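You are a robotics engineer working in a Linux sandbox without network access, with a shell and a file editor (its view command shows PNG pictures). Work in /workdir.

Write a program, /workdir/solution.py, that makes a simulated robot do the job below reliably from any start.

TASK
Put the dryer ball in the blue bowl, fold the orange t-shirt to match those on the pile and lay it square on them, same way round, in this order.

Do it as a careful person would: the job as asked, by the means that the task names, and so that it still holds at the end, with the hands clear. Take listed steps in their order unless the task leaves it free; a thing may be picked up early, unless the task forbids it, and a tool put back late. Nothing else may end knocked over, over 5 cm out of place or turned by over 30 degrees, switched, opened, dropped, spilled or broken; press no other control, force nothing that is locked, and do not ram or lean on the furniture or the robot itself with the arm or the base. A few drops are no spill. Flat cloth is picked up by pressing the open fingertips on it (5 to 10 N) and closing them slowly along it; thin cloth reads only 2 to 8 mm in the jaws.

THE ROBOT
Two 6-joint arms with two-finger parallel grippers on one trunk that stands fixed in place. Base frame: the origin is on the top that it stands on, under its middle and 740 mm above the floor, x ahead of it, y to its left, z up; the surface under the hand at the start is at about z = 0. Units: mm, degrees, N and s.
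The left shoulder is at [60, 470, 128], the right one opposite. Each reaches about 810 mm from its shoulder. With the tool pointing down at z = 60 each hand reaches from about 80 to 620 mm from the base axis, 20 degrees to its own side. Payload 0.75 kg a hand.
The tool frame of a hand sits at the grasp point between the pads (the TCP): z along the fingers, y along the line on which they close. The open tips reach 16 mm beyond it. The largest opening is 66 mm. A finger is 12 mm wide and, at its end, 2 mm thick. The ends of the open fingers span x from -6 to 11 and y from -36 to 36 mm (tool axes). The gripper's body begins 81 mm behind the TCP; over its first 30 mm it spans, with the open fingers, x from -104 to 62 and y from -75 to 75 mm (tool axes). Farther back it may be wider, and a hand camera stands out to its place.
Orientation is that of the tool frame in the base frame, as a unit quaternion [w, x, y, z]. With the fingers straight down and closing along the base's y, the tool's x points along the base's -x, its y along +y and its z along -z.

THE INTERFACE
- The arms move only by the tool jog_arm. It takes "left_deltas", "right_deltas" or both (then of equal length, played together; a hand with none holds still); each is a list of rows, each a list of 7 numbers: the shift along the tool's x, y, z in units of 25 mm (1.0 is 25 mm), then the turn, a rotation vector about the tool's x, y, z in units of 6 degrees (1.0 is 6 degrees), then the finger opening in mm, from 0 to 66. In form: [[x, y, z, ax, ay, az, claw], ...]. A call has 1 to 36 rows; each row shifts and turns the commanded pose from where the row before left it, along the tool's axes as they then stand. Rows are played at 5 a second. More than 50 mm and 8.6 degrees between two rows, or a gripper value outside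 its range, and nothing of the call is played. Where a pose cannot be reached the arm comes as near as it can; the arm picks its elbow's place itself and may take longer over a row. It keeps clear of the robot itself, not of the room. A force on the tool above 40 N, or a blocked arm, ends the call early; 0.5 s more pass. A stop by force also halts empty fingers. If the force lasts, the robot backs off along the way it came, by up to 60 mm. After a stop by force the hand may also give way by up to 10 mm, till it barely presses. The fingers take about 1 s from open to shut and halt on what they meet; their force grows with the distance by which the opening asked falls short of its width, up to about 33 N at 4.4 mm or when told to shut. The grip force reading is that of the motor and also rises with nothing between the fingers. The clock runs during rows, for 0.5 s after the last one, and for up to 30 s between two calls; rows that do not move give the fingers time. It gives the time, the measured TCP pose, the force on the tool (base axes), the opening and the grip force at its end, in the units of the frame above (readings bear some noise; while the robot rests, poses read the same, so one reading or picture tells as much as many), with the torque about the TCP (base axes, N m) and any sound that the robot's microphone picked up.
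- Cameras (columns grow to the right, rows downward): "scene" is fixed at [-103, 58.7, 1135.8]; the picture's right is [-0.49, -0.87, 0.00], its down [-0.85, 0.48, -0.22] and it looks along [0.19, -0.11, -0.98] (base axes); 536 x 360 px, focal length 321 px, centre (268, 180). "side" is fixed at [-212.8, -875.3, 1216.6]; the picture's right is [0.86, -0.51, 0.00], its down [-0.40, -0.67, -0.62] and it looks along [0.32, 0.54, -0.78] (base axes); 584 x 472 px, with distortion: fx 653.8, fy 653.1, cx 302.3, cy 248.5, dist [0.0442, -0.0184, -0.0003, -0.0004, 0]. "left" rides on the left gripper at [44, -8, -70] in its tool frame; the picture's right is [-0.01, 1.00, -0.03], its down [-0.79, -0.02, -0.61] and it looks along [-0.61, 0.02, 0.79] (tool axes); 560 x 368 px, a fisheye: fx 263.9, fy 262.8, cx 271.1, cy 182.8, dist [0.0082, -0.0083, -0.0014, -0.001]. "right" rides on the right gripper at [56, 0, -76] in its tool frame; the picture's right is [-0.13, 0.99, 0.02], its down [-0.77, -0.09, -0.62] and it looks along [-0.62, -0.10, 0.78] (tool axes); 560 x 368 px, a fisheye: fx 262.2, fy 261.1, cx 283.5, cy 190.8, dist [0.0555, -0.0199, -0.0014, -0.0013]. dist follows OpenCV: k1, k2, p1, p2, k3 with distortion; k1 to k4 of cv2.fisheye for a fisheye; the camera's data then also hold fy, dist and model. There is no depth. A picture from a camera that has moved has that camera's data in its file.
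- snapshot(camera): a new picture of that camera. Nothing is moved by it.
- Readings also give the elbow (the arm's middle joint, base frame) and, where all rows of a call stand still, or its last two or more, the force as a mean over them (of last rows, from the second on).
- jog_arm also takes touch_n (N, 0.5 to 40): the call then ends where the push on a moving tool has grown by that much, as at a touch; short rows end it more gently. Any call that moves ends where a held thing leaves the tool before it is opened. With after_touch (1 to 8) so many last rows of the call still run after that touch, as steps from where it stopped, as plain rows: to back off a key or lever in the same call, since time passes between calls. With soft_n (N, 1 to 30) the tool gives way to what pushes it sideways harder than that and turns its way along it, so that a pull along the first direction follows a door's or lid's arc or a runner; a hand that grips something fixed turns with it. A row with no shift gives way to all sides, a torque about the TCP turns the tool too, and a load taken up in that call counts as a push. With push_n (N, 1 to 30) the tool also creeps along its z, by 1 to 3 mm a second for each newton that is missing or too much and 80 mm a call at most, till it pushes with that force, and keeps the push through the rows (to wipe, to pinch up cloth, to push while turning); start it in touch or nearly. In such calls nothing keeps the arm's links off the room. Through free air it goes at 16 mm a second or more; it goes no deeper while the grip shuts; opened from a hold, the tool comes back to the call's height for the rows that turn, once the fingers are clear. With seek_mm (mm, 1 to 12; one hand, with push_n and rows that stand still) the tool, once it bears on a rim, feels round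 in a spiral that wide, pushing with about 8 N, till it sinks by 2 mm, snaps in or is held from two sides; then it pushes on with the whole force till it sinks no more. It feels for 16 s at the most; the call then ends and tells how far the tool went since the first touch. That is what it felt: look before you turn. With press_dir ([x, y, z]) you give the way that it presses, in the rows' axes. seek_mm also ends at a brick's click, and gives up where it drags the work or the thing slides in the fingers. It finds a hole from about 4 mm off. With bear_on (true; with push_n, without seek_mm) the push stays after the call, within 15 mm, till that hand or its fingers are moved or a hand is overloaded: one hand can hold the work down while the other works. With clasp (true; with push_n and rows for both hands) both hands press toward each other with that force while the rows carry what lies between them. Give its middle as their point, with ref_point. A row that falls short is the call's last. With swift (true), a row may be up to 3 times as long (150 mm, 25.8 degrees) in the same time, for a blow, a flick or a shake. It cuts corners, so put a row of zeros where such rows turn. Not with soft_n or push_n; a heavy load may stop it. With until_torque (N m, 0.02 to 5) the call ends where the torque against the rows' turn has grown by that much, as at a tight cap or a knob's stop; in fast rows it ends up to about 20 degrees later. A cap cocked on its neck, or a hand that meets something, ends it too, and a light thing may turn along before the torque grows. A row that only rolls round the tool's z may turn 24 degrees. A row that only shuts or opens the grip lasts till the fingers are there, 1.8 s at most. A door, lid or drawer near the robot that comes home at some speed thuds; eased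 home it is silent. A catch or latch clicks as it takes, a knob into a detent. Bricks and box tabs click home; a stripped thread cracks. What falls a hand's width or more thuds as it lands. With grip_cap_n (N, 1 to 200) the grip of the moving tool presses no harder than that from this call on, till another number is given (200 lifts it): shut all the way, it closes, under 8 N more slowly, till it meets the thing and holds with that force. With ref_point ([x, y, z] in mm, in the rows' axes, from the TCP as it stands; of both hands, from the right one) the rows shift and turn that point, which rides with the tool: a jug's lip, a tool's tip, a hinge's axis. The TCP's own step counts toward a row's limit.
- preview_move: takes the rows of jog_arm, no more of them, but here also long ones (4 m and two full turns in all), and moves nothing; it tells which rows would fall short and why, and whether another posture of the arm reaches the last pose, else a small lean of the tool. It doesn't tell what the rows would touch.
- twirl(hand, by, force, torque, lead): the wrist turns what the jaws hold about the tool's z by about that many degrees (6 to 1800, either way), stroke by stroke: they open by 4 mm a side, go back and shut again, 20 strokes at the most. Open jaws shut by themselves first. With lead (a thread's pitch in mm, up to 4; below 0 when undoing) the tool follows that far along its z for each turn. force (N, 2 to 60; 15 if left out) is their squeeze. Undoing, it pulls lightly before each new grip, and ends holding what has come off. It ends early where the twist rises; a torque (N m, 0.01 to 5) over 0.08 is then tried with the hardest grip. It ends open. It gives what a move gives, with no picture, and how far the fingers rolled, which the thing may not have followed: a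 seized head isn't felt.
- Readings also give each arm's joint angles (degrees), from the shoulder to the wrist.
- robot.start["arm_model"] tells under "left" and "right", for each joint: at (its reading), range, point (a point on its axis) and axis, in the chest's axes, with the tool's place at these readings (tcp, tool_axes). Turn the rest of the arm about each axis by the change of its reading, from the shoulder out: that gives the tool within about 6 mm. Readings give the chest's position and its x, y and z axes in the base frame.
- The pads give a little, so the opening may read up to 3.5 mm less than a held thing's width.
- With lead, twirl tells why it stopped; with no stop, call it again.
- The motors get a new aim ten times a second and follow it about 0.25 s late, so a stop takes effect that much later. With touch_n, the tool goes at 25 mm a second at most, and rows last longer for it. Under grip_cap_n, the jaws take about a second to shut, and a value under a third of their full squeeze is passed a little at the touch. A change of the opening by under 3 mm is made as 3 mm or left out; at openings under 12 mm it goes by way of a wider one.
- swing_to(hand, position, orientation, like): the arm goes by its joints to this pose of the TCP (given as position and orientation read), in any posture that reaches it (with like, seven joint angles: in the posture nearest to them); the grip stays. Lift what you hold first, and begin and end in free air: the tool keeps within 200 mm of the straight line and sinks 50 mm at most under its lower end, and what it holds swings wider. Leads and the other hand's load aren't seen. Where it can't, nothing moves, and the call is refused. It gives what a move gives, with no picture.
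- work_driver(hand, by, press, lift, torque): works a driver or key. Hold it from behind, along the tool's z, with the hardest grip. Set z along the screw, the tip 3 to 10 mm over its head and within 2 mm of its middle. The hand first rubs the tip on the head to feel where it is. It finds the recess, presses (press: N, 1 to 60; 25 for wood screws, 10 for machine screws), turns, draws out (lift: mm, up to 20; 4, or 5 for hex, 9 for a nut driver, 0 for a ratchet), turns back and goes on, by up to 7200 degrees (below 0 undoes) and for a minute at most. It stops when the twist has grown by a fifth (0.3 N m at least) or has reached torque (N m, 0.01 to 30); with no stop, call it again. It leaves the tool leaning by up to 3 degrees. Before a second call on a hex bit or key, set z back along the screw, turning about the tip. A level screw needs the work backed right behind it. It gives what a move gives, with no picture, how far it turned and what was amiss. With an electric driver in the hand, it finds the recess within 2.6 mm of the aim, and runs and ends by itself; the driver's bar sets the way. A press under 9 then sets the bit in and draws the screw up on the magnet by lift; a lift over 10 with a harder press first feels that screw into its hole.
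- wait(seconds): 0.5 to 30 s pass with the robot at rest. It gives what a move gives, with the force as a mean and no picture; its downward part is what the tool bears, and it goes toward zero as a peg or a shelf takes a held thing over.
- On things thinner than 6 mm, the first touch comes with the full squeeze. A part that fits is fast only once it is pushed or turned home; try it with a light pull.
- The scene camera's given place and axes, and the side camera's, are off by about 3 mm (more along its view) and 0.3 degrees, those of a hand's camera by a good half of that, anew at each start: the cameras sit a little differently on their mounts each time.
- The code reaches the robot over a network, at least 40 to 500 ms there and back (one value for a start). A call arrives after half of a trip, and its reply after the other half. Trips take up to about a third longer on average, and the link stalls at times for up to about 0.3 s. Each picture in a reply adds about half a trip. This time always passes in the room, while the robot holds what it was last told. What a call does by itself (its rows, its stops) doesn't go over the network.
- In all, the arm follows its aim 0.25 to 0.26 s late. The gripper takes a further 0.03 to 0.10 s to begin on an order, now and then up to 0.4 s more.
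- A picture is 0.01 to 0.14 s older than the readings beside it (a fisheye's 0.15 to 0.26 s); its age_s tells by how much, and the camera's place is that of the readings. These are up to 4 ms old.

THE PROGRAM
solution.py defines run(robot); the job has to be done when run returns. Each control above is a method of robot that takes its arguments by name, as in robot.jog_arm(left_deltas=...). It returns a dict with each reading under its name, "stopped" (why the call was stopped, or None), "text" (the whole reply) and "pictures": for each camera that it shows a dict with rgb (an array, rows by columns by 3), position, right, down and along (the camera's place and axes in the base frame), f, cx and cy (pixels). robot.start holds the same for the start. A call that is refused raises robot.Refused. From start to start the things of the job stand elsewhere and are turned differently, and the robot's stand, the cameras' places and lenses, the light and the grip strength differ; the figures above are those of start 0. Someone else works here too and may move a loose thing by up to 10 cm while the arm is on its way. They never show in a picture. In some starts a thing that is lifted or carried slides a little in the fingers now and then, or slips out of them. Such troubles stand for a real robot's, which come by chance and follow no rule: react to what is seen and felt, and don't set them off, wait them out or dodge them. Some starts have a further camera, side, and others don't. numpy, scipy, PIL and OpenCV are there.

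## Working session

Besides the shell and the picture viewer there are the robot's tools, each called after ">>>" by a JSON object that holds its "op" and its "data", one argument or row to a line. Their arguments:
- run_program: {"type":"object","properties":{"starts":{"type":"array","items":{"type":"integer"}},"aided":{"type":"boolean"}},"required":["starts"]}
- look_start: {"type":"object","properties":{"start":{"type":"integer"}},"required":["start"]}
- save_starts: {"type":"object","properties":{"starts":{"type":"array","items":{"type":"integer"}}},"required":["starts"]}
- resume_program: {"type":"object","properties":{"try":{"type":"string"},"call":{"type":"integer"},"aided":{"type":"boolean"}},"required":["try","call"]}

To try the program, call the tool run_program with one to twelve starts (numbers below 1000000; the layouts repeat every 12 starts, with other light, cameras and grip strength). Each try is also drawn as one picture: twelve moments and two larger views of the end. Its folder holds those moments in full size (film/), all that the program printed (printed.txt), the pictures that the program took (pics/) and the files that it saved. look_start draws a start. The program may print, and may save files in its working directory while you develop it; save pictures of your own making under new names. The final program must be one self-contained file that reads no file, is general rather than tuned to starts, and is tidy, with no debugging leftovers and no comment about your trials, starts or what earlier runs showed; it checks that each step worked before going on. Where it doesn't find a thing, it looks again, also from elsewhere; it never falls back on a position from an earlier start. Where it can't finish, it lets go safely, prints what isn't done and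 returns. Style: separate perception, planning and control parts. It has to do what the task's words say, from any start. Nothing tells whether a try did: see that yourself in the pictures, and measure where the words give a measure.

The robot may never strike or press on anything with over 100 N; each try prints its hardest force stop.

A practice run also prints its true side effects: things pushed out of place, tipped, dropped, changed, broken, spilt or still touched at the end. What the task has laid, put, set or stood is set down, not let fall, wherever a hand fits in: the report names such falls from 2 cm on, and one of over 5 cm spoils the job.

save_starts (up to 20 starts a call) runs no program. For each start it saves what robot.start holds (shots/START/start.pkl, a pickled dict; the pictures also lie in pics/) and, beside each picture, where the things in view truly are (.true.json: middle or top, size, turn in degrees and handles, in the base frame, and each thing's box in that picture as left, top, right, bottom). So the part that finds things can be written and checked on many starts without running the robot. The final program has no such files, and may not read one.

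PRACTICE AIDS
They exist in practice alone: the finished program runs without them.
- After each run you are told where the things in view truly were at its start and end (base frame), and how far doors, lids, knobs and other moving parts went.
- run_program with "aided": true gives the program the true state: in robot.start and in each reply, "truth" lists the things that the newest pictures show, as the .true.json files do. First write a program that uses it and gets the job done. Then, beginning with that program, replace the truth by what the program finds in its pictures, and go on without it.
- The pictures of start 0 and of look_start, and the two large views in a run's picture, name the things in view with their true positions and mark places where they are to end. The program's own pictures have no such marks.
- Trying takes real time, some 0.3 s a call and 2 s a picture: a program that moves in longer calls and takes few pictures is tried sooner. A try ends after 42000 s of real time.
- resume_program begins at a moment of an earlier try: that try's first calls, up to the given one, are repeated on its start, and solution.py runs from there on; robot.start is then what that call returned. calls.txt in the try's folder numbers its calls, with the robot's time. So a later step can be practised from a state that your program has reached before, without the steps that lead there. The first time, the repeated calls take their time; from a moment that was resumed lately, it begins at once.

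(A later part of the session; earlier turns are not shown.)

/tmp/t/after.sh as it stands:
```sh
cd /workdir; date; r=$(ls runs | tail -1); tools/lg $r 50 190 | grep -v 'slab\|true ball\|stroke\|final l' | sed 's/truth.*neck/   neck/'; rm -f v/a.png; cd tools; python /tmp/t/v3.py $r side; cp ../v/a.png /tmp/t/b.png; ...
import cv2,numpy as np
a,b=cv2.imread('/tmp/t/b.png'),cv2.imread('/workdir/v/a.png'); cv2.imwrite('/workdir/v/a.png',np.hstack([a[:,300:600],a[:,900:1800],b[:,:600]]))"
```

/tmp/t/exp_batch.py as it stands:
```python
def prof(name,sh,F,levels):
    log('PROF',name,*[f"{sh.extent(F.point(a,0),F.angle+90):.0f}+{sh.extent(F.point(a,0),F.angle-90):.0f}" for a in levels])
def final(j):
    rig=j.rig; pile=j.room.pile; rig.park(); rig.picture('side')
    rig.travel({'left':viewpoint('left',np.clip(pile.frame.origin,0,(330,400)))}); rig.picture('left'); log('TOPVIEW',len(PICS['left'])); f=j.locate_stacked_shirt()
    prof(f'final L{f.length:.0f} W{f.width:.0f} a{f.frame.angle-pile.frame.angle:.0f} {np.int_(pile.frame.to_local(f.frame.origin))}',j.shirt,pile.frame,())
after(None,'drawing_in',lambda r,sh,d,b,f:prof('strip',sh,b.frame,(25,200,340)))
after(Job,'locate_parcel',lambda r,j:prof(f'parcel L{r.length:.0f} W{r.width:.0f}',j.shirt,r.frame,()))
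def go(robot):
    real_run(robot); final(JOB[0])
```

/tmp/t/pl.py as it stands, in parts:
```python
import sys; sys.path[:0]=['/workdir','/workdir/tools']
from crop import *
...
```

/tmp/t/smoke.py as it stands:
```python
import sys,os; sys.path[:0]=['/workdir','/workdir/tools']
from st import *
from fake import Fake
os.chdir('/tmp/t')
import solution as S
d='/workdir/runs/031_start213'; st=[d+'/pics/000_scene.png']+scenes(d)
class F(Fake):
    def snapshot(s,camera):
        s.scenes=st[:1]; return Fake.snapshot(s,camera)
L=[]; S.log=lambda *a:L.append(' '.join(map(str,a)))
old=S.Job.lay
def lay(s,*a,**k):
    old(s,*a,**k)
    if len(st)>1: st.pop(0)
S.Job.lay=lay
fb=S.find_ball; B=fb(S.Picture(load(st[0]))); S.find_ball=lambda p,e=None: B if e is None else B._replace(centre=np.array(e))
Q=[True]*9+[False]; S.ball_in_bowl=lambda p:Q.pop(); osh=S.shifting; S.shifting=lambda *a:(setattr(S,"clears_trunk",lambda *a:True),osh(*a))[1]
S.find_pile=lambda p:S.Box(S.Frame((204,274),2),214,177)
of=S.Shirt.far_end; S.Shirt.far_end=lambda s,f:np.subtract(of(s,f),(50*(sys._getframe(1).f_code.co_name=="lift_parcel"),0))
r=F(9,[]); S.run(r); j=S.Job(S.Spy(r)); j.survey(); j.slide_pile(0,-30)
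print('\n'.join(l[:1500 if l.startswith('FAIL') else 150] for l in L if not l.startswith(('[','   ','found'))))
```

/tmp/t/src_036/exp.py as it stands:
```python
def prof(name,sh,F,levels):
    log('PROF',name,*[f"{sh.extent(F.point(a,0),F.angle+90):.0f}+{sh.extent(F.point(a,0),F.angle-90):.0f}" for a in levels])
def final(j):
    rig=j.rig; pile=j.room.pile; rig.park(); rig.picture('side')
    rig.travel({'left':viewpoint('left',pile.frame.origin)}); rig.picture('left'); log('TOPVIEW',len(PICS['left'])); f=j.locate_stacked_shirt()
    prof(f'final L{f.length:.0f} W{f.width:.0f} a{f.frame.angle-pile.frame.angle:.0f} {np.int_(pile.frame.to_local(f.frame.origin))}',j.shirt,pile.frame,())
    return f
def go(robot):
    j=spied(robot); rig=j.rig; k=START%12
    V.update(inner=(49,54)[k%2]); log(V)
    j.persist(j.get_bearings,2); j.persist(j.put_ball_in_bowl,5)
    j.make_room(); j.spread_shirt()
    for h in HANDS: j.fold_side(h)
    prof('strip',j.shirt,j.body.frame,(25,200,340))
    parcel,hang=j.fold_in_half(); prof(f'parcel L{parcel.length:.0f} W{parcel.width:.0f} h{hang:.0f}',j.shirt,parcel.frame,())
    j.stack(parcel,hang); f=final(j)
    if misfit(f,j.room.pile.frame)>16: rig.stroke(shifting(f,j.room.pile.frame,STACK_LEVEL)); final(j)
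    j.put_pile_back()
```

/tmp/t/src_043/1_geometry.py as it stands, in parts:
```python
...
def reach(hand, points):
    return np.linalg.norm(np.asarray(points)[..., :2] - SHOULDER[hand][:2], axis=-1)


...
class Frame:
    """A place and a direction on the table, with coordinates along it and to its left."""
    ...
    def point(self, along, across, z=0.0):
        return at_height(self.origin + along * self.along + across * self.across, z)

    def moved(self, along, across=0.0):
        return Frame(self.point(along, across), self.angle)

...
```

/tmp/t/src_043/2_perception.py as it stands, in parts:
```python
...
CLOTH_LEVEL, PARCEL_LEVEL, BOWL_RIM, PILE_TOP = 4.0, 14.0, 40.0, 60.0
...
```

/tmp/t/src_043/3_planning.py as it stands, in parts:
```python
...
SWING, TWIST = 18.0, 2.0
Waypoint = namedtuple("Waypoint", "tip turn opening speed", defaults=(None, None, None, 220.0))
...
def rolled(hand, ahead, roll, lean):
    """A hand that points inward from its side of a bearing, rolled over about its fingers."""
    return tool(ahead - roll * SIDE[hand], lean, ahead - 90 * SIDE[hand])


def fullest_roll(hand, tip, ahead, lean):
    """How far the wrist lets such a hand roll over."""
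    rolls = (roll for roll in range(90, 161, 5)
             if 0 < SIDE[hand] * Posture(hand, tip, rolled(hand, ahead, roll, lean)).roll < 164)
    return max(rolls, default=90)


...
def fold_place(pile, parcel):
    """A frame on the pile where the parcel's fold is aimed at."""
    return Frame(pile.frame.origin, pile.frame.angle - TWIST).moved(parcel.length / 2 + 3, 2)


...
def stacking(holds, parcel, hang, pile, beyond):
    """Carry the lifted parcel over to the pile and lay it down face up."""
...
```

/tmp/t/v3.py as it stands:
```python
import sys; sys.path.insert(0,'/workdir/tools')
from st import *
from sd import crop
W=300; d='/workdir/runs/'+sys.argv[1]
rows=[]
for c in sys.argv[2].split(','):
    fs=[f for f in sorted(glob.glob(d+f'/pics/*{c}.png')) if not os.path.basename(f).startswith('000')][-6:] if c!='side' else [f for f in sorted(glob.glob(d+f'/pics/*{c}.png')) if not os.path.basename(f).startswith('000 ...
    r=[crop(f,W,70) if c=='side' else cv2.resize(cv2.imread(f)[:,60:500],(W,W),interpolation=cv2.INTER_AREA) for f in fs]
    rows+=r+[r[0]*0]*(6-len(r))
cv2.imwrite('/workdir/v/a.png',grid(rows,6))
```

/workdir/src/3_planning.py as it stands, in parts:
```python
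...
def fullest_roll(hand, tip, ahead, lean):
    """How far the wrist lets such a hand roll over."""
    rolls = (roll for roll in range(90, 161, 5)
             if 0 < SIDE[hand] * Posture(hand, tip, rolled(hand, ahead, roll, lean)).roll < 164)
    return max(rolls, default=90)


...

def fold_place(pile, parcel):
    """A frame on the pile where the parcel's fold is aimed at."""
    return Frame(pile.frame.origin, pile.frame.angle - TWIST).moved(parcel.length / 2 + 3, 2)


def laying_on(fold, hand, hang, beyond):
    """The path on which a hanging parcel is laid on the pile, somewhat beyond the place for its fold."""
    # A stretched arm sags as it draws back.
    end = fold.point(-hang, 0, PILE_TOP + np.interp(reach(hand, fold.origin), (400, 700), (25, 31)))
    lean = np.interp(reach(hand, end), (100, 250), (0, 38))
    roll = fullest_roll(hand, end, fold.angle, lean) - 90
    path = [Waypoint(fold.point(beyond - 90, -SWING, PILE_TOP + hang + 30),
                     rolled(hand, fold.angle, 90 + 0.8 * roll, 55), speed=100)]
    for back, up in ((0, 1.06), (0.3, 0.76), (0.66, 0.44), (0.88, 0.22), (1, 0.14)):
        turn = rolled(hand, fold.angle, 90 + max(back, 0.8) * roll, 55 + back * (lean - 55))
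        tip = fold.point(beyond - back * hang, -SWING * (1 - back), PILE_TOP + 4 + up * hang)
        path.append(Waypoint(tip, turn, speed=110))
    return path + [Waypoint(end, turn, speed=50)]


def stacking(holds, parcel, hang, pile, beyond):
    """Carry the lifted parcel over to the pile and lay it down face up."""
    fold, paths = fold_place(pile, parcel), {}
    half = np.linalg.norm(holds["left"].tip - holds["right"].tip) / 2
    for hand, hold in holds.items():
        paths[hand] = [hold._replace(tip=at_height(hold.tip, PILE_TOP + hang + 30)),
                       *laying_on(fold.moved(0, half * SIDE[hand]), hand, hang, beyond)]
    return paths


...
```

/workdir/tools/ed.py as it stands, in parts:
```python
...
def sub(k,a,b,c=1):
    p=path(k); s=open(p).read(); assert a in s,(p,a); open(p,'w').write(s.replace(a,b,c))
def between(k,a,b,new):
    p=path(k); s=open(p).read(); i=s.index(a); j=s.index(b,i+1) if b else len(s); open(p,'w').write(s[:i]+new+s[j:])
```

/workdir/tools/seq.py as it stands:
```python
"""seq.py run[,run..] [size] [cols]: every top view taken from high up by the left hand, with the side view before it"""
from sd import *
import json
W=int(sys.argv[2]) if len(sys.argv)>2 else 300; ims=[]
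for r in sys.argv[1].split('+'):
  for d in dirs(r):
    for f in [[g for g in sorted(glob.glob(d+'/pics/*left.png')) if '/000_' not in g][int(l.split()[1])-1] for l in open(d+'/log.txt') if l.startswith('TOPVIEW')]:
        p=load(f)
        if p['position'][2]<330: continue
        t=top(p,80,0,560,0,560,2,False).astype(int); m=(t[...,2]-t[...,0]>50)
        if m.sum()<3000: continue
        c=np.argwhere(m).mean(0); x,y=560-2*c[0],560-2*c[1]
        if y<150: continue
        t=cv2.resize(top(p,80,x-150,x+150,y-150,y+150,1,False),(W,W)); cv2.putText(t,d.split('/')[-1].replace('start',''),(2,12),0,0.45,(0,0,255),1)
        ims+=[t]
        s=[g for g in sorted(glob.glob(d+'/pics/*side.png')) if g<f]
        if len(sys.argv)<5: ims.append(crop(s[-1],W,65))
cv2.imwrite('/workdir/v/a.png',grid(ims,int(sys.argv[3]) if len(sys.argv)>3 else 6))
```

>>> {"op": "resume_program", "data": {
  "try": "043_start309",
  "call": 187,
  "aided": true
}}

```text
start 309: the program ran to its end; ended at 314 s after 30 calls; force stops 0; side effects: none; picture: runs/046_start309/film.png
truly, at the start (base frame, mm): dryer ball middle [-4.0, 279.0, 23.0], turned 82.0 degrees; blue bowl top [240.0, -349.0, 2.0], turned 61.0 degrees; orange t-shirt middle [230.0, 13.0, 19.0], its own corners (two of the hem, then the upper outer ends) [[270.0, 0.0, 1.0], [285.0, 20.0, -1.0], [231.0, 109.0, -1.0], [325.0, -87.0, 0.0]], the middle of its top edge [225.0, -36.0, -1.0], 29% lying open; folded t-shirt middle [204.0, 274.0, 50.0], turned 92.0 degrees; enamel bowl middle [240.0, -349.0, 18.0], turned 61.0 degrees; folded t-shirt middle [196.0, 268.0, 29.0], turned 93.0 degrees; folded t-shirt middle [204.0, 277.0, 8.0], turned 90.0 degrees
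truly, at the end (base frame, mm): dryer ball middle [237.0, -352.0, 27.0], turned 9.0 degrees; blue bowl top [240.0, -349.0, 2.0], turned 61.0 degrees; orange t-shirt middle [215.0, 267.0, 74.0], its own corners (two of the hem, then the upper outer ends) [[162.0, 258.0, 65.0], [153.0, 303.0, 64.0], [189.0, 235.0, 77.0], [160.0, 258.0, 79.0]], the middle of its top edge [94.0, 263.0, 62.0], 27% lying open; enamel bowl middle [240.0, -349.0, 18.0], turned 61.0 degrees; folded t-shirt middle [204.0, 274.0, 50.0], turned 92.0 degrees; folded t-shirt middle [196.0, 268.0, 29.0], turned 93.0 degrees; folded t-shirt middle [204.0, 277.0, 8.0], turned 90.0 degrees; side brush middle [192.0, 840.0, 39.0], turned 91.0 degrees
```

```bash
sh /tmp/t/after.sh
```

```text
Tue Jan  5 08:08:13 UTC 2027
[188 281s/76] run/go l[306 322 202] e[ 0 -2 2] F[ 6 -1 2] w4.8 L44 | r[302 196 201] e[-4 3 1] F[-2 -2 0] w5.4 L53
      neck [278.0, 270.0, 174.0] open 0.11 top 231.0 box [[277, 331], [275, 199], [361, 176], [342, 349]]
[191 283s/102] run/go l[241 328 145] e[-1 -3 2] F[ 5 -2 3] w4.8 L30 | r[236 202 146] e[-6 3 3] F[0 3 2] w5.2 L43
      neck [211.0, 269.0, 105.0] open 0.17 top 164.0 box [[203, 200], [338, 171], [334, 349], [211, 343]]
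[194 285s/131] run/go l[198 332 121] e[ 0 -3 3] F[ 5 -4 4] w4.8 L20 | r[195 206 121] e[-4 2 3] F[0 3 3] w5.2 L39
      neck [164.0, 272.0, 80.0] open 0.21 top 135.0 box [[157, 203], [336, 175], [337, 348], [170, 353]]
[197 287s/170] run/go l[153 333 112] e[ 1 -4 2] F[ 4 -6 2] w4.8 L16 | r[150 206 108] e[ -3 1 -14] F[ 0 5 -2] w5.2 L36
      neck [118.0, 273.0, 69.0] open 0.23 top 127.0 box [[118, 196], [306, 178], [312, 350], [119, 347]]
[200 289s/202] run/go l[147 334 88] e[ 1 -3 4] F[ 0 -1 4] w4.8 L16 | r[144 207 80] e[-2 2 -4] F[ 2 11 2] w5.2 L37
      neck [109.0, 273.0, 62.0] open 0.24 top 104.0 box [[107, 203], [304, 178], [310, 351], [113, 348]]
[203 290s/224] go/catch_up l[146 334 87] e[ 0 -3 3] F[ 1 -3 4] w4.8 L16 | r[144 206 79] e[-5 1 -5] F[ 1 10 2] w5.2 L36
[204 292s/250] _lg/let_go l[146 336 86] e[ 0 -1 2] F[ 3 -1 2] w23.6 L15 | r[144 206 77] e[-5 0 -6] F[3 9 1] w24.4 L36
[205 293s/268] _lg/let_go l[144 344 142] e[-2 1 -4] F[ 0 -1 -4] w23.6 L15 | r[145 189 131] e[ -3 -1 -27] F[ 0 1 -5] w24.4 L35
TOPVIEW 1
      neck [94.0, 263.0, 62.0] open 0.27 top 97.0 box [[102, 181], [306, 178], [308, 351], [106, 359]]
PROF final L232 W187 a-3 [-5 -5]
```

View /workdir/v/a.png

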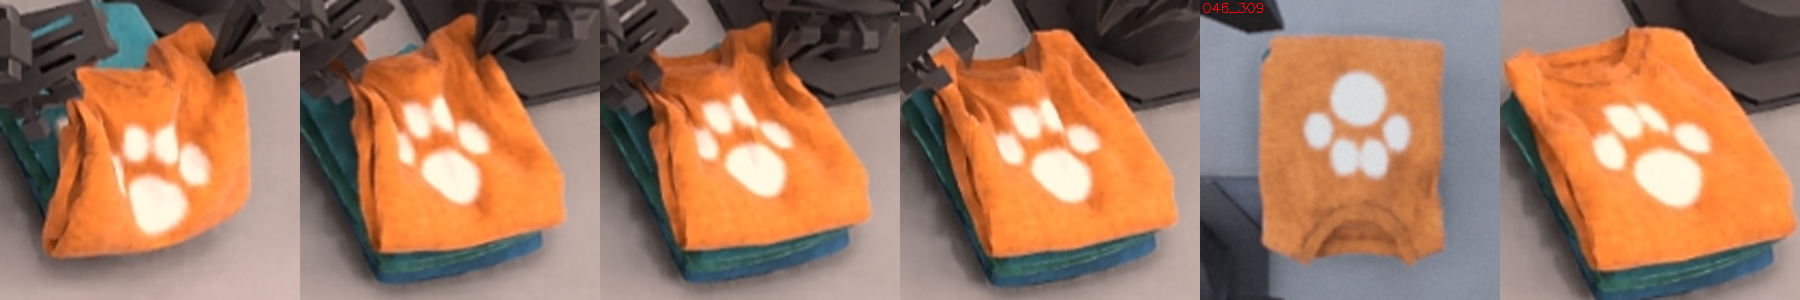

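```bash
cd /workdir; for r in 039 042; do tools/pr $r | sed 's/strip.*parcel/parcel/' ; done
```

```text
276
277 parcel L239 W170 h175 final L231 W182 a6 [-5 7]
278 parcel L234 W170 h169 final L239 W199 a0 [ 4 -1]
279 parcel L232 W183 h168 final L228 W187 a1 [0 1]
280 parcel L236 W180 h172 final L227 W183 a3 [-10 3]
281 parcel L236 W171 h171 final L229 W190 a-3 [ 1 -4]
282 parcel L235 W169 h170 final L236 W183 a3 [ 2 -3]
283 parcel L240 W184 h177 final L238 W191 a4 [-8 6]
284 parcel L239 W169 h176 final L239 W185 a3 [-2 2]
285 parcel L234 W174 h170 final L228 W179 a4 [5 7]
286 parcel L235 W178 h173 final L232 W190 a5 [-9 7]
287 parcel L232 W167 h170 final L231 W180 a2 [-5 0]
288 parcel L235 W182 h171 final L227 W186 a1 [-1 0]
289 strip 74+87 83+90 82+95 final L375 W349 a-11 [ -77 -344]
290 parcel L236 W187 h173 final L219 W194 a1 [ 0 -7]
291 parcel L228 W190 h164 final L223 W192 a-1 [ 1 -1]
292 final L208 W215 a-37 [ -39 -276]
293 parcel L240 W187 h176 final L239 W192 a4 [-4 0]
294 parcel L237 W193 h176 final L231 W205 a-1 [-1 -5]
295 parcel L236 W184 h173 final L239 W186 a4 [-10 0]
296 parcel L245 W189 h182 final L240 W203 a-1 [-13 5]
297 parcel L238 W189 h177 final L220 W198 a1 [3 6]
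298 parcel L239 W175 h176 final L231 W185 a5 [-11 8]
299 parcel L247 W198 h181 final L234 W197 a3 [-1 3]
```

```bash
cd /workdir; python - <<'E'
import sys; sys.path.insert(0,'/workdir/tools')
from ed import *
between('p',"def fold_place(","def stacking(",'''def fold_place(pile, parcel):
    """A frame on the pile where the parcel's fold is aimed at."""
    return Frame(pile.frame.origin, pile.frame.angle - TWIST).moved(parcel.length / 2 + 3, 5)


def laying_on(fold, hand, hang, beyond):
    """The path on which a hanging parcel is let down beyond the place for its fold and drawn back.

    The hands roll right over, which tautens the collar, and come down last, so that it is not tucked under.
    """
    end = fold.point(6 - hang, 0, PILE_TOP + 24)
    lean = np.interp(reach(hand, end), (100, 250), (0, 38))
    last_roll = fullest_roll(hand, end, fold.angle, lean)

    def turn(back):
        roll = np.interp(back, (0.3, 0.9), (min(146, last_roll), last_roll))
        return rolled(hand, fold.angle, roll, 55 + back * (lean - 55))

    path = [Waypoint(fold.point(beyond - 90, -SWING, PILE_TOP + hang + 30), turn(0), speed=100)]
    for back, up in ((0, 1.06), (0.3, 0.76), (0.66, 0.44), (0.88, 0.31)):
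        tip = fold.point(beyond - back * hang, -SWING * (1 - back), PILE_TOP + 4 + up * hang)
        path.append(Waypoint(tip, turn(back), speed=110))
    # A stretched arm sags as it draws back.
    above = fold.point(12 - hang, 0, PILE_TOP + np.interp(reach(hand, fold.origin), (400, 700), (50, 63)))
    return path + [Waypoint(above, turn(1), speed=60), Waypoint(end, turn(1), speed=50)]


''')
sub('p',"for roll in range(90, 161, 5)","for roll in range(90, 189, 2)")
E
cp exp.py /tmp/t/exp_resume.py; cp /tmp/t/exp_batch.py exp.py; ./mk; python /tmp/t/pl.py > /tmp/t/pl.out; grep -c 'FAIL\|WRAP' /tmp/t/pl.out; grep -o ' t\[.*' /tmp/t/pl.out | cut -c1-150; cd tools; python /tmp/t/smoke.py | grep -c FAIL
```

```text
unused ['START']
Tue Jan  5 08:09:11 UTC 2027
0
 t[12,12][38,48] -93 fl[23,23][23,23] [True, True] sm[38,54][38,48] sh[14,53][14,59] 0 dr[15,15][15,15]
 t[12,12][37,38] -43 fl[23,23][23,23] [True, True] sm[37,38][37,38] sh[14,34][14,38] 0 dr[15,15][15,15]
 t[12,12][34,44] -68 fl[23,23][23,23] [True, True] sm[34,50][34,44] sh[14,48][14,52] 0 dr[15,15][15,15]
 t[12,12][32,38] -33 fl[23,23][23,23] [True, True] sm[32,38][32,38] sh[15,21][14,25] 0 dr[15,15][15,15]
 t[12,12][30,44] -38 fl[23,23][23,23] [True, True] sm[30,50][30,42] sh[14,46][14,52] 0 dr[15,15][15,15]
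 t[12,12][36,46] -23 fl[23,23][23,23] [True, True] sm[36,50][36,44] sh[14,48][14,54] 0 dr[15,15][15,15]
 t[12,12][38,38] -98 fl[23,23][23,23] [True, True] sm[38,42][38,38] sh[14,39][14,43] 0 dr[15,15][15,15]
 t[12,12][38,42] -108 fl[23,23][23,23] [True, True] sm[38,48][38,42] sh[14,44][14,50] 4 dr[15,15][15,15]
 t[12,12][33,52] -83 fl[23,23][23,23] [True, True] sm[33,60][33,52] sh[14,57][14,65] 0 dr[15,15][15,15]
 t[12,12][19,38] -13 fl[23,23][23,23] [True, True] sm[19,38][19,38] sh[14,31][14,37] 0 dr[15,15][15,15]
 t[12,12][29,48] -13 fl[23,23][23,23] [True, True] sm[29,54][29,46] sh[14,51][14,57] 0 dr[15,15][15,15]
 t[12,12][37,38] -63 fl[23,23][23,23] [True, True] sm[37,38][37,38] sh[14,26][14,32] 7 dr[15,15][15,15]
 t[12,12][31,38] 62 fl[23,23][23,23] [True, True] sm[31,38][31,38] sh[15,17][15,23] 0 dr[15,15][15,15]
0
```

>>> {"op": "run_program", "data": {
  "starts": [312,313,314,315,316,317,318,319,320,321,322,323]
}}

```text
start 312: the program ran to its end; ended at 448 s after 242 calls; force stops 0; side effects: none; picture: runs/047_start312/film.png
truly, at the start (base frame, mm): dryer ball middle [100.0, 258.0, 27.0], turned 71.0 degrees; blue bowl top [272.0, -494.0, 3.0], turned 97.0 degrees; orange t-shirt middle [270.0, -110.0, 20.0], its own corners (two of the hem, then the upper outer ends) [[311.0, -109.0, 2.0], [319.0, -85.0, 1.0], [238.0, -19.0, 1.0], [392.0, -172.0, 1.0]], the middle of its top edge [281.0, -158.0, 1.0], 28% lying open; enamel bowl middle [272.0, -494.0, 19.0], turned 97.0 degrees; folded t-shirt middle [336.0, 383.0, 51.0], turned 91.0 degrees; folded t-shirt middle [328.0, 375.0, 30.0], turned 92.0 degrees; folded t-shirt middle [334.0, 384.0, 10.0], turned 89.0 degrees
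truly, at the end (base frame, mm): dryer ball middle [277.0, -488.0, 31.0], turned 7.0 degrees; blue bowl top [272.0, -494.0, 3.0], turned 97.0 degrees; orange t-shirt middle [344.0, 371.0, 77.0], its own corners (two of the hem, then the upper outer ends) [[268.0, 366.0, 73.0], [268.0, 384.0, 76.0], [326.0, 316.0, 80.0], [325.0, 430.0, 72.0]], the middle of its top edge [230.0, 382.0, 63.0], 26% lying open; folded t-shirt middle [335.0, 377.0, 51.0], turned 92.0 degrees; enamel bowl middle [272.0, -494.0, 19.0], turned 97.0 degrees; folded t-shirt middle [327.0, 367.0, 30.0], turned 93.0 degrees; side brush middle [265.0, 832.0, 41.0], turned 88.0 degrees; side brush middle [105.0, 838.0, 41.0], turned 88.0 degrees

start 313: the program ran to its end; ended at 340 s after 224 calls; force stops 0; side effects: none; picture: runs/047_start313/film.png
truly, at the start (base frame, mm): dryer ball middle [56.0, 200.0, 26.0], turned -123.0 degrees; blue bowl top [237.0, -402.0, 3.0], turned 83.0 degrees; orange t-shirt middle [157.0, -86.0, 20.0], its own corners (two of the hem, then the upper outer ends) [[199.0, -91.0, 2.0], [209.0, -69.0, 0.0], [139.0, 8.0, 0.0], [269.0, -166.0, 1.0]], the middle of its top edge [161.0, -135.0, 0.0], 28% lying open; enamel bowl middle [237.0, -402.0, 20.0], turned 83.0 degrees; folded t-shirt middle [291.0, 293.0, 51.0], turned 96.0 degrees; folded t-shirt middle [285.0, 283.0, 30.0], turned 97.0 degrees; folded t-shirt middle [289.0, 289.0, 9.0], turned 95.0 degrees; side brush middle [284.0, 767.0, 39.0], turned 84.0 degrees
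truly, at the end (base frame, mm): dryer ball middle [241.0, -405.0, 30.0], turned -131.0 degrees; blue bowl top [238.0, -402.0, 3.0], turned 82.0 degrees; orange t-shirt middle [304.0, 299.0, 76.0], its own corners (two of the hem, then the upper outer ends) [[223.0, 272.0, 72.0], [230.0, 301.0, 75.0], [297.0, 251.0, 80.0], [271.0, 344.0, 71.0]], the middle of its top edge [192.0, 276.0, 63.0], 27% lying open; enamel bowl middle [238.0, -402.0, 20.0], turned 82.0 degrees; folded t-shirt middle [296.0, 293.0, 51.0], turned 97.0 degrees; folded t-shirt middle [289.0, 283.0, 30.0], turned 98.0 degrees; folded t-shirt middle [294.0, 287.0, 9.0], turned 95.0 degrees; side brush middle [284.0, 767.0, 39.0], turned 84.0 degrees; side brush middle [125.0, 784.0, 39.0], turned 84.0 degrees

start 314: the program ran to its end; ended at 378 s after 245 calls; force stops 0; side effects: none; picture: runs/047_start314/film.png
truly, at the start (base frame, mm): dryer ball middle [105.0, 292.0, 21.0], turned 118.0 degrees; blue bowl top [294.0, -416.0, -2.0], turned 52.0 degrees; orange t-shirt middle [205.0, -49.0, 15.0], its own corners (two of the hem, then the upper outer ends) [[239.0, -72.0, -4.0], [259.0, -58.0, -4.0], [233.0, 43.0, -5.0], [267.0, -171.0, -4.0]], the middle of its top edge [185.0, -94.0, -5.0], 29% lying open; enamel bowl middle [294.0, -416.0, 13.0], turned 52.0 degrees; folded t-shirt middle [301.0, 358.0, 46.0], turned 93.0 degrees; folded t-shirt middle [294.0, 351.0, 25.0], turned 95.0 degrees; folded t-shirt middle [300.0, 360.0, 4.0], turned 92.0 degrees
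truly, at the end (base frame, mm): dryer ball middle [291.0, -415.0, 25.0], turned 41.0 degrees; blue bowl top [294.0, -416.0, -2.0], turned 52.0 degrees; orange t-shirt middle [343.0, 340.0, 70.0], its own corners (two of the hem, then the upper outer ends) [[293.0, 272.0, 58.0], [400.0, 276.0, 21.0], [359.0, 405.0, 57.0], [357.0, 319.0, 57.0]], the middle of its top edge [201.0, 334.0, 58.0], 29% lying open; folded t-shirt middle [300.0, 358.0, 46.0], turned 98.0 degrees; enamel bowl middle [294.0, -416.0, 13.0], turned 52.0 degrees; folded t-shirt middle [293.0, 347.0, 25.0], turned 99.0 degrees; folded t-shirt middle [298.0, 352.0, 4.0], turned 96.0 degrees; side brush middle [196.0, 818.0, 36.0], turned 92.0 degrees
Not done: squaring the t-shirt up on the pile (the folded t-shirt's edges do not match the pile's).

start 315: the program ran to its end; ended at 308 s after 206 calls; force stops 0; side effects: none; picture: runs/047_start315/film.png
truly, at the start (base frame, mm): dryer ball middle [18.0, 328.0, 21.0], turned -59.0 degrees; blue bowl top [158.0, -292.0, 0.0], turned 103.0 degrees; orange t-shirt middle [242.0, -38.0, 17.0], its own corners (two of the hem, then the upper outer ends) [[281.0, -51.0, -1.0], [296.0, -32.0, -2.0], [244.0, 59.0, -3.0], [334.0, -139.0, -2.0]], the middle of its top edge [235.0, -86.0, -3.0], 29% lying open; folded t-shirt middle [233.0, 254.0, 48.0], turned 107.0 degrees; folded t-shirt middle [229.0, 243.0, 27.0], turned 108.0 degrees; folded t-shirt middle [232.0, 250.0, 6.0], turned 105.0 degrees; enamel bowl middle [158.0, -292.0, 17.0], turned 103.0 degrees
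truly, at the end (base frame, mm): dryer ball middle [155.0, -301.0, 25.0], turned -100.0 degrees; blue bowl top [158.0, -293.0, 0.0], turned 104.0 degrees; orange t-shirt middle [281.0, 274.0, 70.0], its own corners (two of the hem, then the upper outer ends) [[204.0, 243.0, 64.0], [247.0, 304.0, 66.0], [242.0, 291.0, 77.0], [253.0, 294.0, 64.0]], the middle of its top edge [165.0, 261.0, 60.0], 27% lying open; folded t-shirt middle [244.0, 283.0, 27.0], turned 102.0 degrees; folded t-shirt middle [245.0, 288.0, 6.0], turned 99.0 degrees; enamel bowl middle [158.0, -293.0, 17.0], turned 104.0 degrees; folded t-shirt middle [266.0, 218.0, 48.0], turned 92.0 degrees; side brush middle [139.0, 863.0, 34.0], turned 95.0 degrees
Not done: squaring the t-shirt up on the pile (the folded t-shirt's edges do not match the pile's).

start 316: the program ran to its end; ended at 439 s after 249 calls; force stops 0; side effects: none; picture: runs/047_start316/film.png
truly, at the start (base frame, mm): dryer ball middle [73.0, 311.0, 24.0], turned 72.0 degrees; blue bowl top [357.0, -252.0, 4.0], turned 75.0 degrees; orange t-shirt middle [249.0, 45.0, 21.0], its own corners (two of the hem, then the upper outer ends) [[280.0, 17.0, 2.0], [301.0, 28.0, 1.0], [290.0, 132.0, 1.0], [293.0, -85.0, 2.0]], the middle of its top edge [224.0, 3.0, 1.0], 28% lying open; folded t-shirt middle [284.0, 332.0, 52.0], turned 89.0 degrees; folded t-shirt middle [276.0, 326.0, 31.0], turned 90.0 degrees; enamel bowl middle [357.0, -252.0, 20.0], turned 75.0 degrees; folded t-shirt middle [283.0, 334.0, 10.0], turned 88.0 degrees
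truly, at the end (base frame, mm): dryer ball middle [354.0, -249.0, 28.0], turned 43.0 degrees; blue bowl top [357.0, -252.0, 4.0], turned 75.0 degrees; orange t-shirt middle [286.0, 326.0, 78.0], its own corners (two of the hem, then the upper outer ends) [[220.0, 328.0, 72.0], [215.0, 333.0, 68.0], [266.0, 279.0, 84.0], [224.0, 351.0, 74.0]], the middle of its top edge [184.0, 348.0, 64.0], 24% lying open; folded t-shirt middle [287.0, 325.0, 52.0], turned 88.0 degrees; folded t-shirt middle [279.0, 319.0, 31.0], turned 89.0 degrees; folded t-shirt middle [285.0, 321.0, 10.0], turned 86.0 degrees; enamel bowl middle [357.0, -252.0, 20.0], turned 75.0 degrees
Not done: squaring the t-shirt up on the pile (the folded t-shirt's edges do not match the pile's).

start 317: the program ran to its end; ended at 396 s after 227 calls; force stops 0; side effects: none; picture: runs/047_start317/film.png
truly, at the start (base frame, mm): dryer ball middle [72.0, 268.0, 24.0], turned 17.0 degrees; blue bowl top [266.0, -323.0, 2.0], turned 69.0 degrees; orange t-shirt middle [296.0, -90.0, 18.0], its own corners (two of the hem, then the upper outer ends) [[328.0, -117.0, 0.0], [349.0, -104.0, -1.0], [333.0, -1.0, -1.0], [346.0, -218.0, -1.0]], the middle of its top edge [272.0, -133.0, -1.0], 29% lying open; enamel bowl middle [266.0, -323.0, 17.0], turned 69.0 degrees; folded t-shirt middle [307.0, 313.0, 50.0], turned 84.0 degrees; folded t-shirt middle [301.0, 312.0, 28.0], turned 85.0 degrees; folded t-shirt middle [308.0, 320.0, 8.0], turned 82.0 degrees
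truly, at the end (base frame, mm): dryer ball middle [266.0, -321.0, 27.0], turned -29.0 degrees; blue bowl top [266.0, -323.0, 2.0], turned 69.0 degrees; orange t-shirt middle [319.0, 310.0, 73.0], its own corners (two of the hem, then the upper outer ends) [[243.0, 302.0, 69.0], [258.0, 341.0, 67.0], [284.0, 272.0, 74.0], [310.0, 368.0, 71.0]], the middle of its top edge [206.0, 334.0, 61.0], 28% lying open; folded t-shirt middle [308.0, 311.0, 50.0], turned 86.0 degrees; folded t-shirt middle [302.0, 308.0, 28.0], turned 87.0 degrees; enamel bowl middle [266.0, -323.0, 17.0], turned 69.0 degrees; folded t-shirt middle [308.0, 314.0, 8.0], turned 84.0 degrees; side brush middle [228.0, 834.0, 35.0], turned 89.0 degrees

start 318: the program ran to its end; ended at 430 s after 265 calls; force stops 0; side effects: none; picture: runs/047_start318/film.png
truly, at the start (base frame, mm): dryer ball middle [23.0, 187.0, 17.0], turned -88.0 degrees; blue bowl top [364.0, -310.0, -6.0], turned 94.0 degrees; orange t-shirt middle [180.0, -134.0, 11.0], its own corners (two of the hem, then the upper outer ends) [[211.0, -162.0, -7.0], [232.0, -150.0, -8.0], [219.0, -46.0, -9.0], [226.0, -264.0, -8.0]], the middle of its top edge [155.0, -177.0, -8.0], 28% lying open; enamel bowl middle [364.0, -310.0, 11.0], turned 94.0 degrees; folded t-shirt middle [313.0, 358.0, 42.0], turned 102.0 degrees; folded t-shirt middle [307.0, 350.0, 21.0], turned 103.0 degrees; folded t-shirt middle [311.0, 355.0, 0.0], turned 100.0 degrees
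truly, at the end (base frame, mm): dryer ball middle [359.0, -310.0, 21.0], turned -126.0 degrees; blue bowl top [364.0, -309.0, -6.0], turned 95.0 degrees; orange t-shirt middle [328.0, 352.0, 67.0], its own corners (two of the hem, then the upper outer ends) [[254.0, 326.0, 69.0], [254.0, 340.0, 67.0], [332.0, 311.0, 70.0], [279.0, 361.0, 65.0]], the middle of its top edge [235.0, 334.0, 54.0], 25% lying open; folded t-shirt middle [302.0, 345.0, 42.0], turned 110.0 degrees; folded t-shirt middle [310.0, 342.0, 21.0], turned 106.0 degrees; enamel bowl middle [364.0, -309.0, 11.0], turned 95.0 degrees; side brush middle [273.0, 803.0, 33.0], turned 87.0 degrees; side brush middle [114.0, 812.0, 33.0], turned 87.0 degrees

start 319: the program ran to its end; ended at 449 s after 247 calls; force stops 0; side effects: none; picture: runs/047_start319/film.png
truly, at the start (base frame, mm): dryer ball middle [33.0, 269.0, 16.0], turned -140.0 degrees; blue bowl top [150.0, -222.0, -6.0], turned 103.0 degrees; orange t-shirt middle [242.0, 55.0, 11.0], its own corners (two of the hem, then the upper outer ends) [[281.0, 40.0, -7.0], [297.0, 58.0, -8.0], [248.0, 151.0, -9.0], [330.0, -50.0, -8.0]], the middle of its top edge [233.0, 7.0, -8.0], 29% lying open; folded t-shirt middle [318.0, 385.0, 42.0], turned 100.0 degrees; folded t-shirt middle [312.0, 374.0, 21.0], turned 101.0 degrees; folded t-shirt middle [316.0, 381.0, 0.0], turned 98.0 degrees; enamel bowl middle [150.0, -222.0, 9.0], turned 103.0 degrees
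truly, at the end (base frame, mm): dryer ball middle [143.0, -224.0, 20.0], turned -135.0 degrees; blue bowl top [150.0, -222.0, -6.0], turned 103.0 degrees; orange t-shirt middle [329.0, 394.0, 67.0], its own corners (two of the hem, then the upper outer ends) [[264.0, 357.0, 60.0], [269.0, 412.0, 59.0], [283.0, 383.0, 75.0], [277.0, 412.0, 63.0]], the middle of its top edge [213.0, 359.0, 54.0], 28% lying open; folded t-shirt middle [315.0, 384.0, 42.0], turned 103.0 degrees; folded t-shirt middle [312.0, 374.0, 21.0], turned 102.0 degrees; folded t-shirt middle [316.0, 377.0, 0.0], turned 100.0 degrees; enamel bowl middle [150.0, -222.0, 9.0], turned 103.0 degrees

start 320: the program ran to its end; ended at 435 s after 233 calls; force stops 0; side effects: none; picture: runs/047_start320/film.png
truly, at the start (base frame, mm): dryer ball middle [11.0, 204.0, 25.0], turned -77.0 degrees; blue bowl top [224.0, -253.0, 3.0], turned 101.0 degrees; orange t-shirt middle [243.0, 22.0, 20.0], its own corners (two of the hem, then the upper outer ends) [[284.0, 13.0, 1.0], [297.0, 34.0, 0.0], [236.0, 118.0, 0.0], [346.0, -69.0, 1.0]], the middle of its top edge [242.0, -27.0, 0.0], 29% lying open; enamel bowl middle [224.0, -253.0, 19.0], turned 101.0 degrees; folded t-shirt middle [305.0, 393.0, 51.0], turned 89.0 degrees; folded t-shirt middle [297.0, 386.0, 30.0], turned 90.0 degrees; folded t-shirt middle [305.0, 394.0, 9.0], turned 88.0 degrees
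truly, at the end (base frame, mm): dryer ball middle [216.0, -247.0, 29.0], turned -78.0 degrees; blue bowl top [222.0, -251.0, 3.0], turned 104.0 degrees; orange t-shirt middle [315.0, 393.0, 74.0], its own corners (two of the hem, then the upper outer ends) [[237.0, 392.0, 71.0], [245.0, 409.0, 70.0], [300.0, 357.0, 76.0], [279.0, 455.0, 70.0]], the middle of its top edge [204.0, 378.0, 63.0], 26% lying open; folded t-shirt middle [306.0, 391.0, 51.0], turned 90.0 degrees; folded t-shirt middle [300.0, 385.0, 30.0], turned 89.0 degrees; folded t-shirt middle [308.0, 388.0, 9.0], turned 87.0 degrees; enamel bowl middle [222.0, -251.0, 19.0], turned 104.0 degrees

start 321: the program ran to its end; ended at 394 s after 225 calls; force stops 0; side effects: none; picture: runs/047_start321/film.png
truly, at the start (base frame, mm): dryer ball middle [-4.0, 279.0, 23.0], turned 82.0 degrees; blue bowl top [240.0, -349.0, 2.0], turned 61.0 degrees; orange t-shirt middle [230.0, 13.0, 19.0], its own corners (two of the hem, then the upper outer ends) [[270.0, 0.0, 1.0], [285.0, 20.0, -1.0], [231.0, 109.0, -1.0], [325.0, -87.0, 0.0]], the middle of its top edge [225.0, -36.0, -1.0], 29% lying open; enamel bowl middle [240.0, -349.0, 18.0], turned 61.0 degrees; folded t-shirt middle [204.0, 274.0, 50.0], turned 92.0 degrees; folded t-shirt middle [196.0, 268.0, 29.0], turned 93.0 degrees; folded t-shirt middle [204.0, 277.0, 8.0], turned 90.0 degrees
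truly, at the end (base frame, mm): dryer ball middle [240.0, -351.0, 27.0], turned 61.0 degrees; blue bowl top [240.0, -349.0, 2.0], turned 61.0 degrees; orange t-shirt middle [217.0, 271.0, 74.0], its own corners (two of the hem, then the upper outer ends) [[133.0, 249.0, 73.0], [137.0, 286.0, 67.0], [187.0, 287.0, 82.0], [193.0, 321.0, 69.0]], the middle of its top edge [100.0, 263.0, 62.0], 27% lying open; enamel bowl middle [240.0, -349.0, 18.0], turned 61.0 degrees; folded t-shirt middle [204.0, 275.0, 50.0], turned 91.0 degrees; folded t-shirt middle [196.0, 268.0, 29.0], turned 93.0 degrees; folded t-shirt middle [204.0, 277.0, 8.0], turned 90.0 degrees; side brush middle [192.0, 840.0, 39.0], turned 91.0 degrees

start 322: the program ran to its end; ended at 369 s after 226 calls; force stops 0; side effects: none; picture: runs/047_start322/film.png
truly, at the start (base frame, mm): dryer ball middle [-5.0, 331.0, 19.0], turned 40.0 degrees; blue bowl top [257.0, -308.0, -2.0], turned 53.0 degrees; orange t-shirt middle [179.0, -21.0, 15.0], its own corners (two of the hem, then the upper outer ends) [[221.0, -27.0, -3.0], [232.0, -6.0, -4.0], [165.0, 74.0, -5.0], [289.0, -104.0, -4.0]], the middle of its top edge [182.0, -70.0, -4.0], 29% lying open; enamel bowl middle [257.0, -308.0, 15.0], turned 53.0 degrees; folded t-shirt middle [281.0, 317.0, 46.0], turned 80.0 degrees; folded t-shirt middle [275.0, 320.0, 25.0], turned 81.0 degrees; folded t-shirt middle [282.0, 324.0, 4.0], turned 79.0 degrees
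truly, at the end (base frame, mm): dryer ball middle [261.0, -307.0, 23.0], turned 89.0 degrees; blue bowl top [257.0, -308.0, -2.0], turned 53.0 degrees; orange t-shirt middle [281.0, 315.0, 72.0], its own corners (two of the hem, then the upper outer ends) [[205.0, 316.0, 70.0], [208.0, 361.0, 63.0], [250.0, 305.0, 77.0], [229.0, 353.0, 77.0]], the middle of its top edge [190.0, 339.0, 58.0], 25% lying open; folded t-shirt middle [281.0, 317.0, 46.0], turned 80.0 degrees; folded t-shirt middle [275.0, 320.0, 25.0], turned 81.0 degrees; folded t-shirt middle [282.0, 324.0, 4.0], turned 79.0 degrees; enamel bowl middle [257.0, -308.0, 15.0], turned 53.0 degrees; side brush middle [211.0, 829.0, 36.0], turned 90.0 degrees

start 323: the program ran to its end; ended at 385 s after 240 calls; force stops 0; side effects: none; picture: runs/047_start323/film.png
truly, at the start (base frame, mm): dryer ball middle [52.0, 163.0, 23.0], turned 119.0 degrees; blue bowl top [221.0, -325.0, 0.0], turned 64.0 degrees; orange t-shirt middle [160.0, -83.0, 17.0], its own corners (two of the hem, then the upper outer ends) [[192.0, -110.0, -1.0], [213.0, -98.0, -3.0], [197.0, 6.0, -3.0], [210.0, -211.0, -2.0]], the middle of its top edge [136.0, -127.0, -3.0], 29% lying open; enamel bowl middle [221.0, -325.0, 17.0], turned 64.0 degrees; folded t-shirt middle [272.0, 296.0, 48.0], turned 105.0 degrees; folded t-shirt middle [267.0, 287.0, 27.0], turned 106.0 degrees; folded t-shirt middle [271.0, 292.0, 6.0], turned 104.0 degrees
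truly, at the end (base frame, mm): dryer ball middle [213.0, -314.0, 27.0], turned 133.0 degrees; blue bowl top [220.0, -321.0, 0.0], turned 68.0 degrees; orange t-shirt middle [287.0, 299.0, 73.0], its own corners (two of the hem, then the upper outer ends) [[221.0, 295.0, 75.0], [213.0, 328.0, 68.0], [284.0, 290.0, 84.0], [234.0, 279.0, 79.0]], the middle of its top edge [172.0, 274.0, 60.0], 27% lying open; folded t-shirt middle [278.0, 296.0, 48.0], turned 103.0 degrees; folded t-shirt middle [273.0, 285.0, 27.0], turned 104.0 degrees; enamel bowl middle [220.0, -321.0, 17.0], turned 68.0 degrees; folded t-shirt middle [277.0, 290.0, 6.0], turned 102.0 degrees; side brush middle [192.0, 838.0, 34.0], turned 91.0 degrees
```

```bash
cd /workdir; cp -r src /tmp/t/src_047; tools/ev 047 2>&1 | cut -c1-260; tools/pr 047; cd tools; rm -f ../v/a.png; python seq.py 047 300 6 1
```

```text
312 NOTE bowl [ 2 12];MISS;shift -0;shift -94;shift -94;shift -5;
313 NOTE bowl [ 7 -8];shift -0;shift -40;shift -40;shift -0;
314 NOTE bowl [ 0 -6];shift -0;NOTE drag [ 0 -19] 14;shift -69;SETBACK the folded t-shirt's edges do not match the pile's ['run', 'attempt', 'persist', ';NOTE free_hands Traceback (most recent call last): File "solution.py", line 1421, in per;shift -68;shift -
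315 NOTE bowl [0 5];shift -1;SETBACK the folded t-shirt's edges do not match the pile's ['run', 'attempt', 'persist', ';NOTE free_hands Traceback (most recent call last): File "solution.py", line 1421, in per;shift -1;
316 NOTE bowl [-7 -1];SETBACK a move was cut short (stopped in row 3 (left hand): the held thing left the tool; ;shift 0;shift -44;SETBACK the folded t-shirt's edges do not match the pile's ['run', 'attempt', 'persist', ';NOTE free_hands Traceback (most recent
317 NOTE bowl [2 0];shift -0;shift -27;shift -27;shift -2;
318 NOTE bowl [-4 -4];shift 11;shift -95;shift -95;shift 2;
319 NOTE bowl [-4 -0];MISS;shift 0;shift -98;shift -98;shift -0;
320 NOTE bowl [-16 -2];shift 0;shift -88;NOTE drag [ -4 -15] 74;shift -88;shift -1;
321 NOTE bowl [ 4 -7 ];shift -5;shift -5;
322 NOTE bowl [15 -9];SETBACK a move was cut short (stopped in row 4 (right hand): the held thing left the tool;;NOTE free_hands ~~~^^^^^^^^^^^^^^^ File "solution.py", line 1306, in _play raise (Sl;shift -0;shift -0;
323 NOTE bowl [-1 11];shift -0;NOTE drag [ 2 -23] 14;shift -62;shift -62;shift -2;
312 strip 76+79 84+87 80+91 parcel L235 W174 final L232 W184 a-6 [-1 -1]
313 strip 76+77 89+84 90+87 parcel L233 W179 final L233 W184 a1 [0 5]
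314 strip 72+77 89+82 97+82 parcel L238 W182 final L244 W207 a-8 [ 9 -8]
315 strip 68+81 88+84 89+94 parcel L240 W188 final L233 W194 a3 [-7 6]
316 strip 75+64 82+77 81+82 parcel L237 W168 final L229 W174 a-7 [-10 5]
317 strip 79+80 85+88 91+88 parcel L239 W181 final L231 W195 a-5 [-3 6]
318 strip 76+78 82+81 84+88 parcel L233 W171 final L227 W175 a-2 [2 1]
319 strip 77+74 88+82 93+88 parcel L237 W179 final L239 W192 a2 [-1 8]
320 strip 74+77 86+77 94+81 parcel L243 W178 final L236 W177 a3 [-2 2]
321 strip 84+75 91+84 90+89 parcel L236 W178 final L232 W189 a-4 [ 0 -2]
322 strip 84+69 83+82 80+87 parcel L231 W170 final L221 W179 a-3 [-7 1]
323 strip 67+82 90+81 93+84 parcel L236 W178 final L236 W186 a-2 [-6 6]
```

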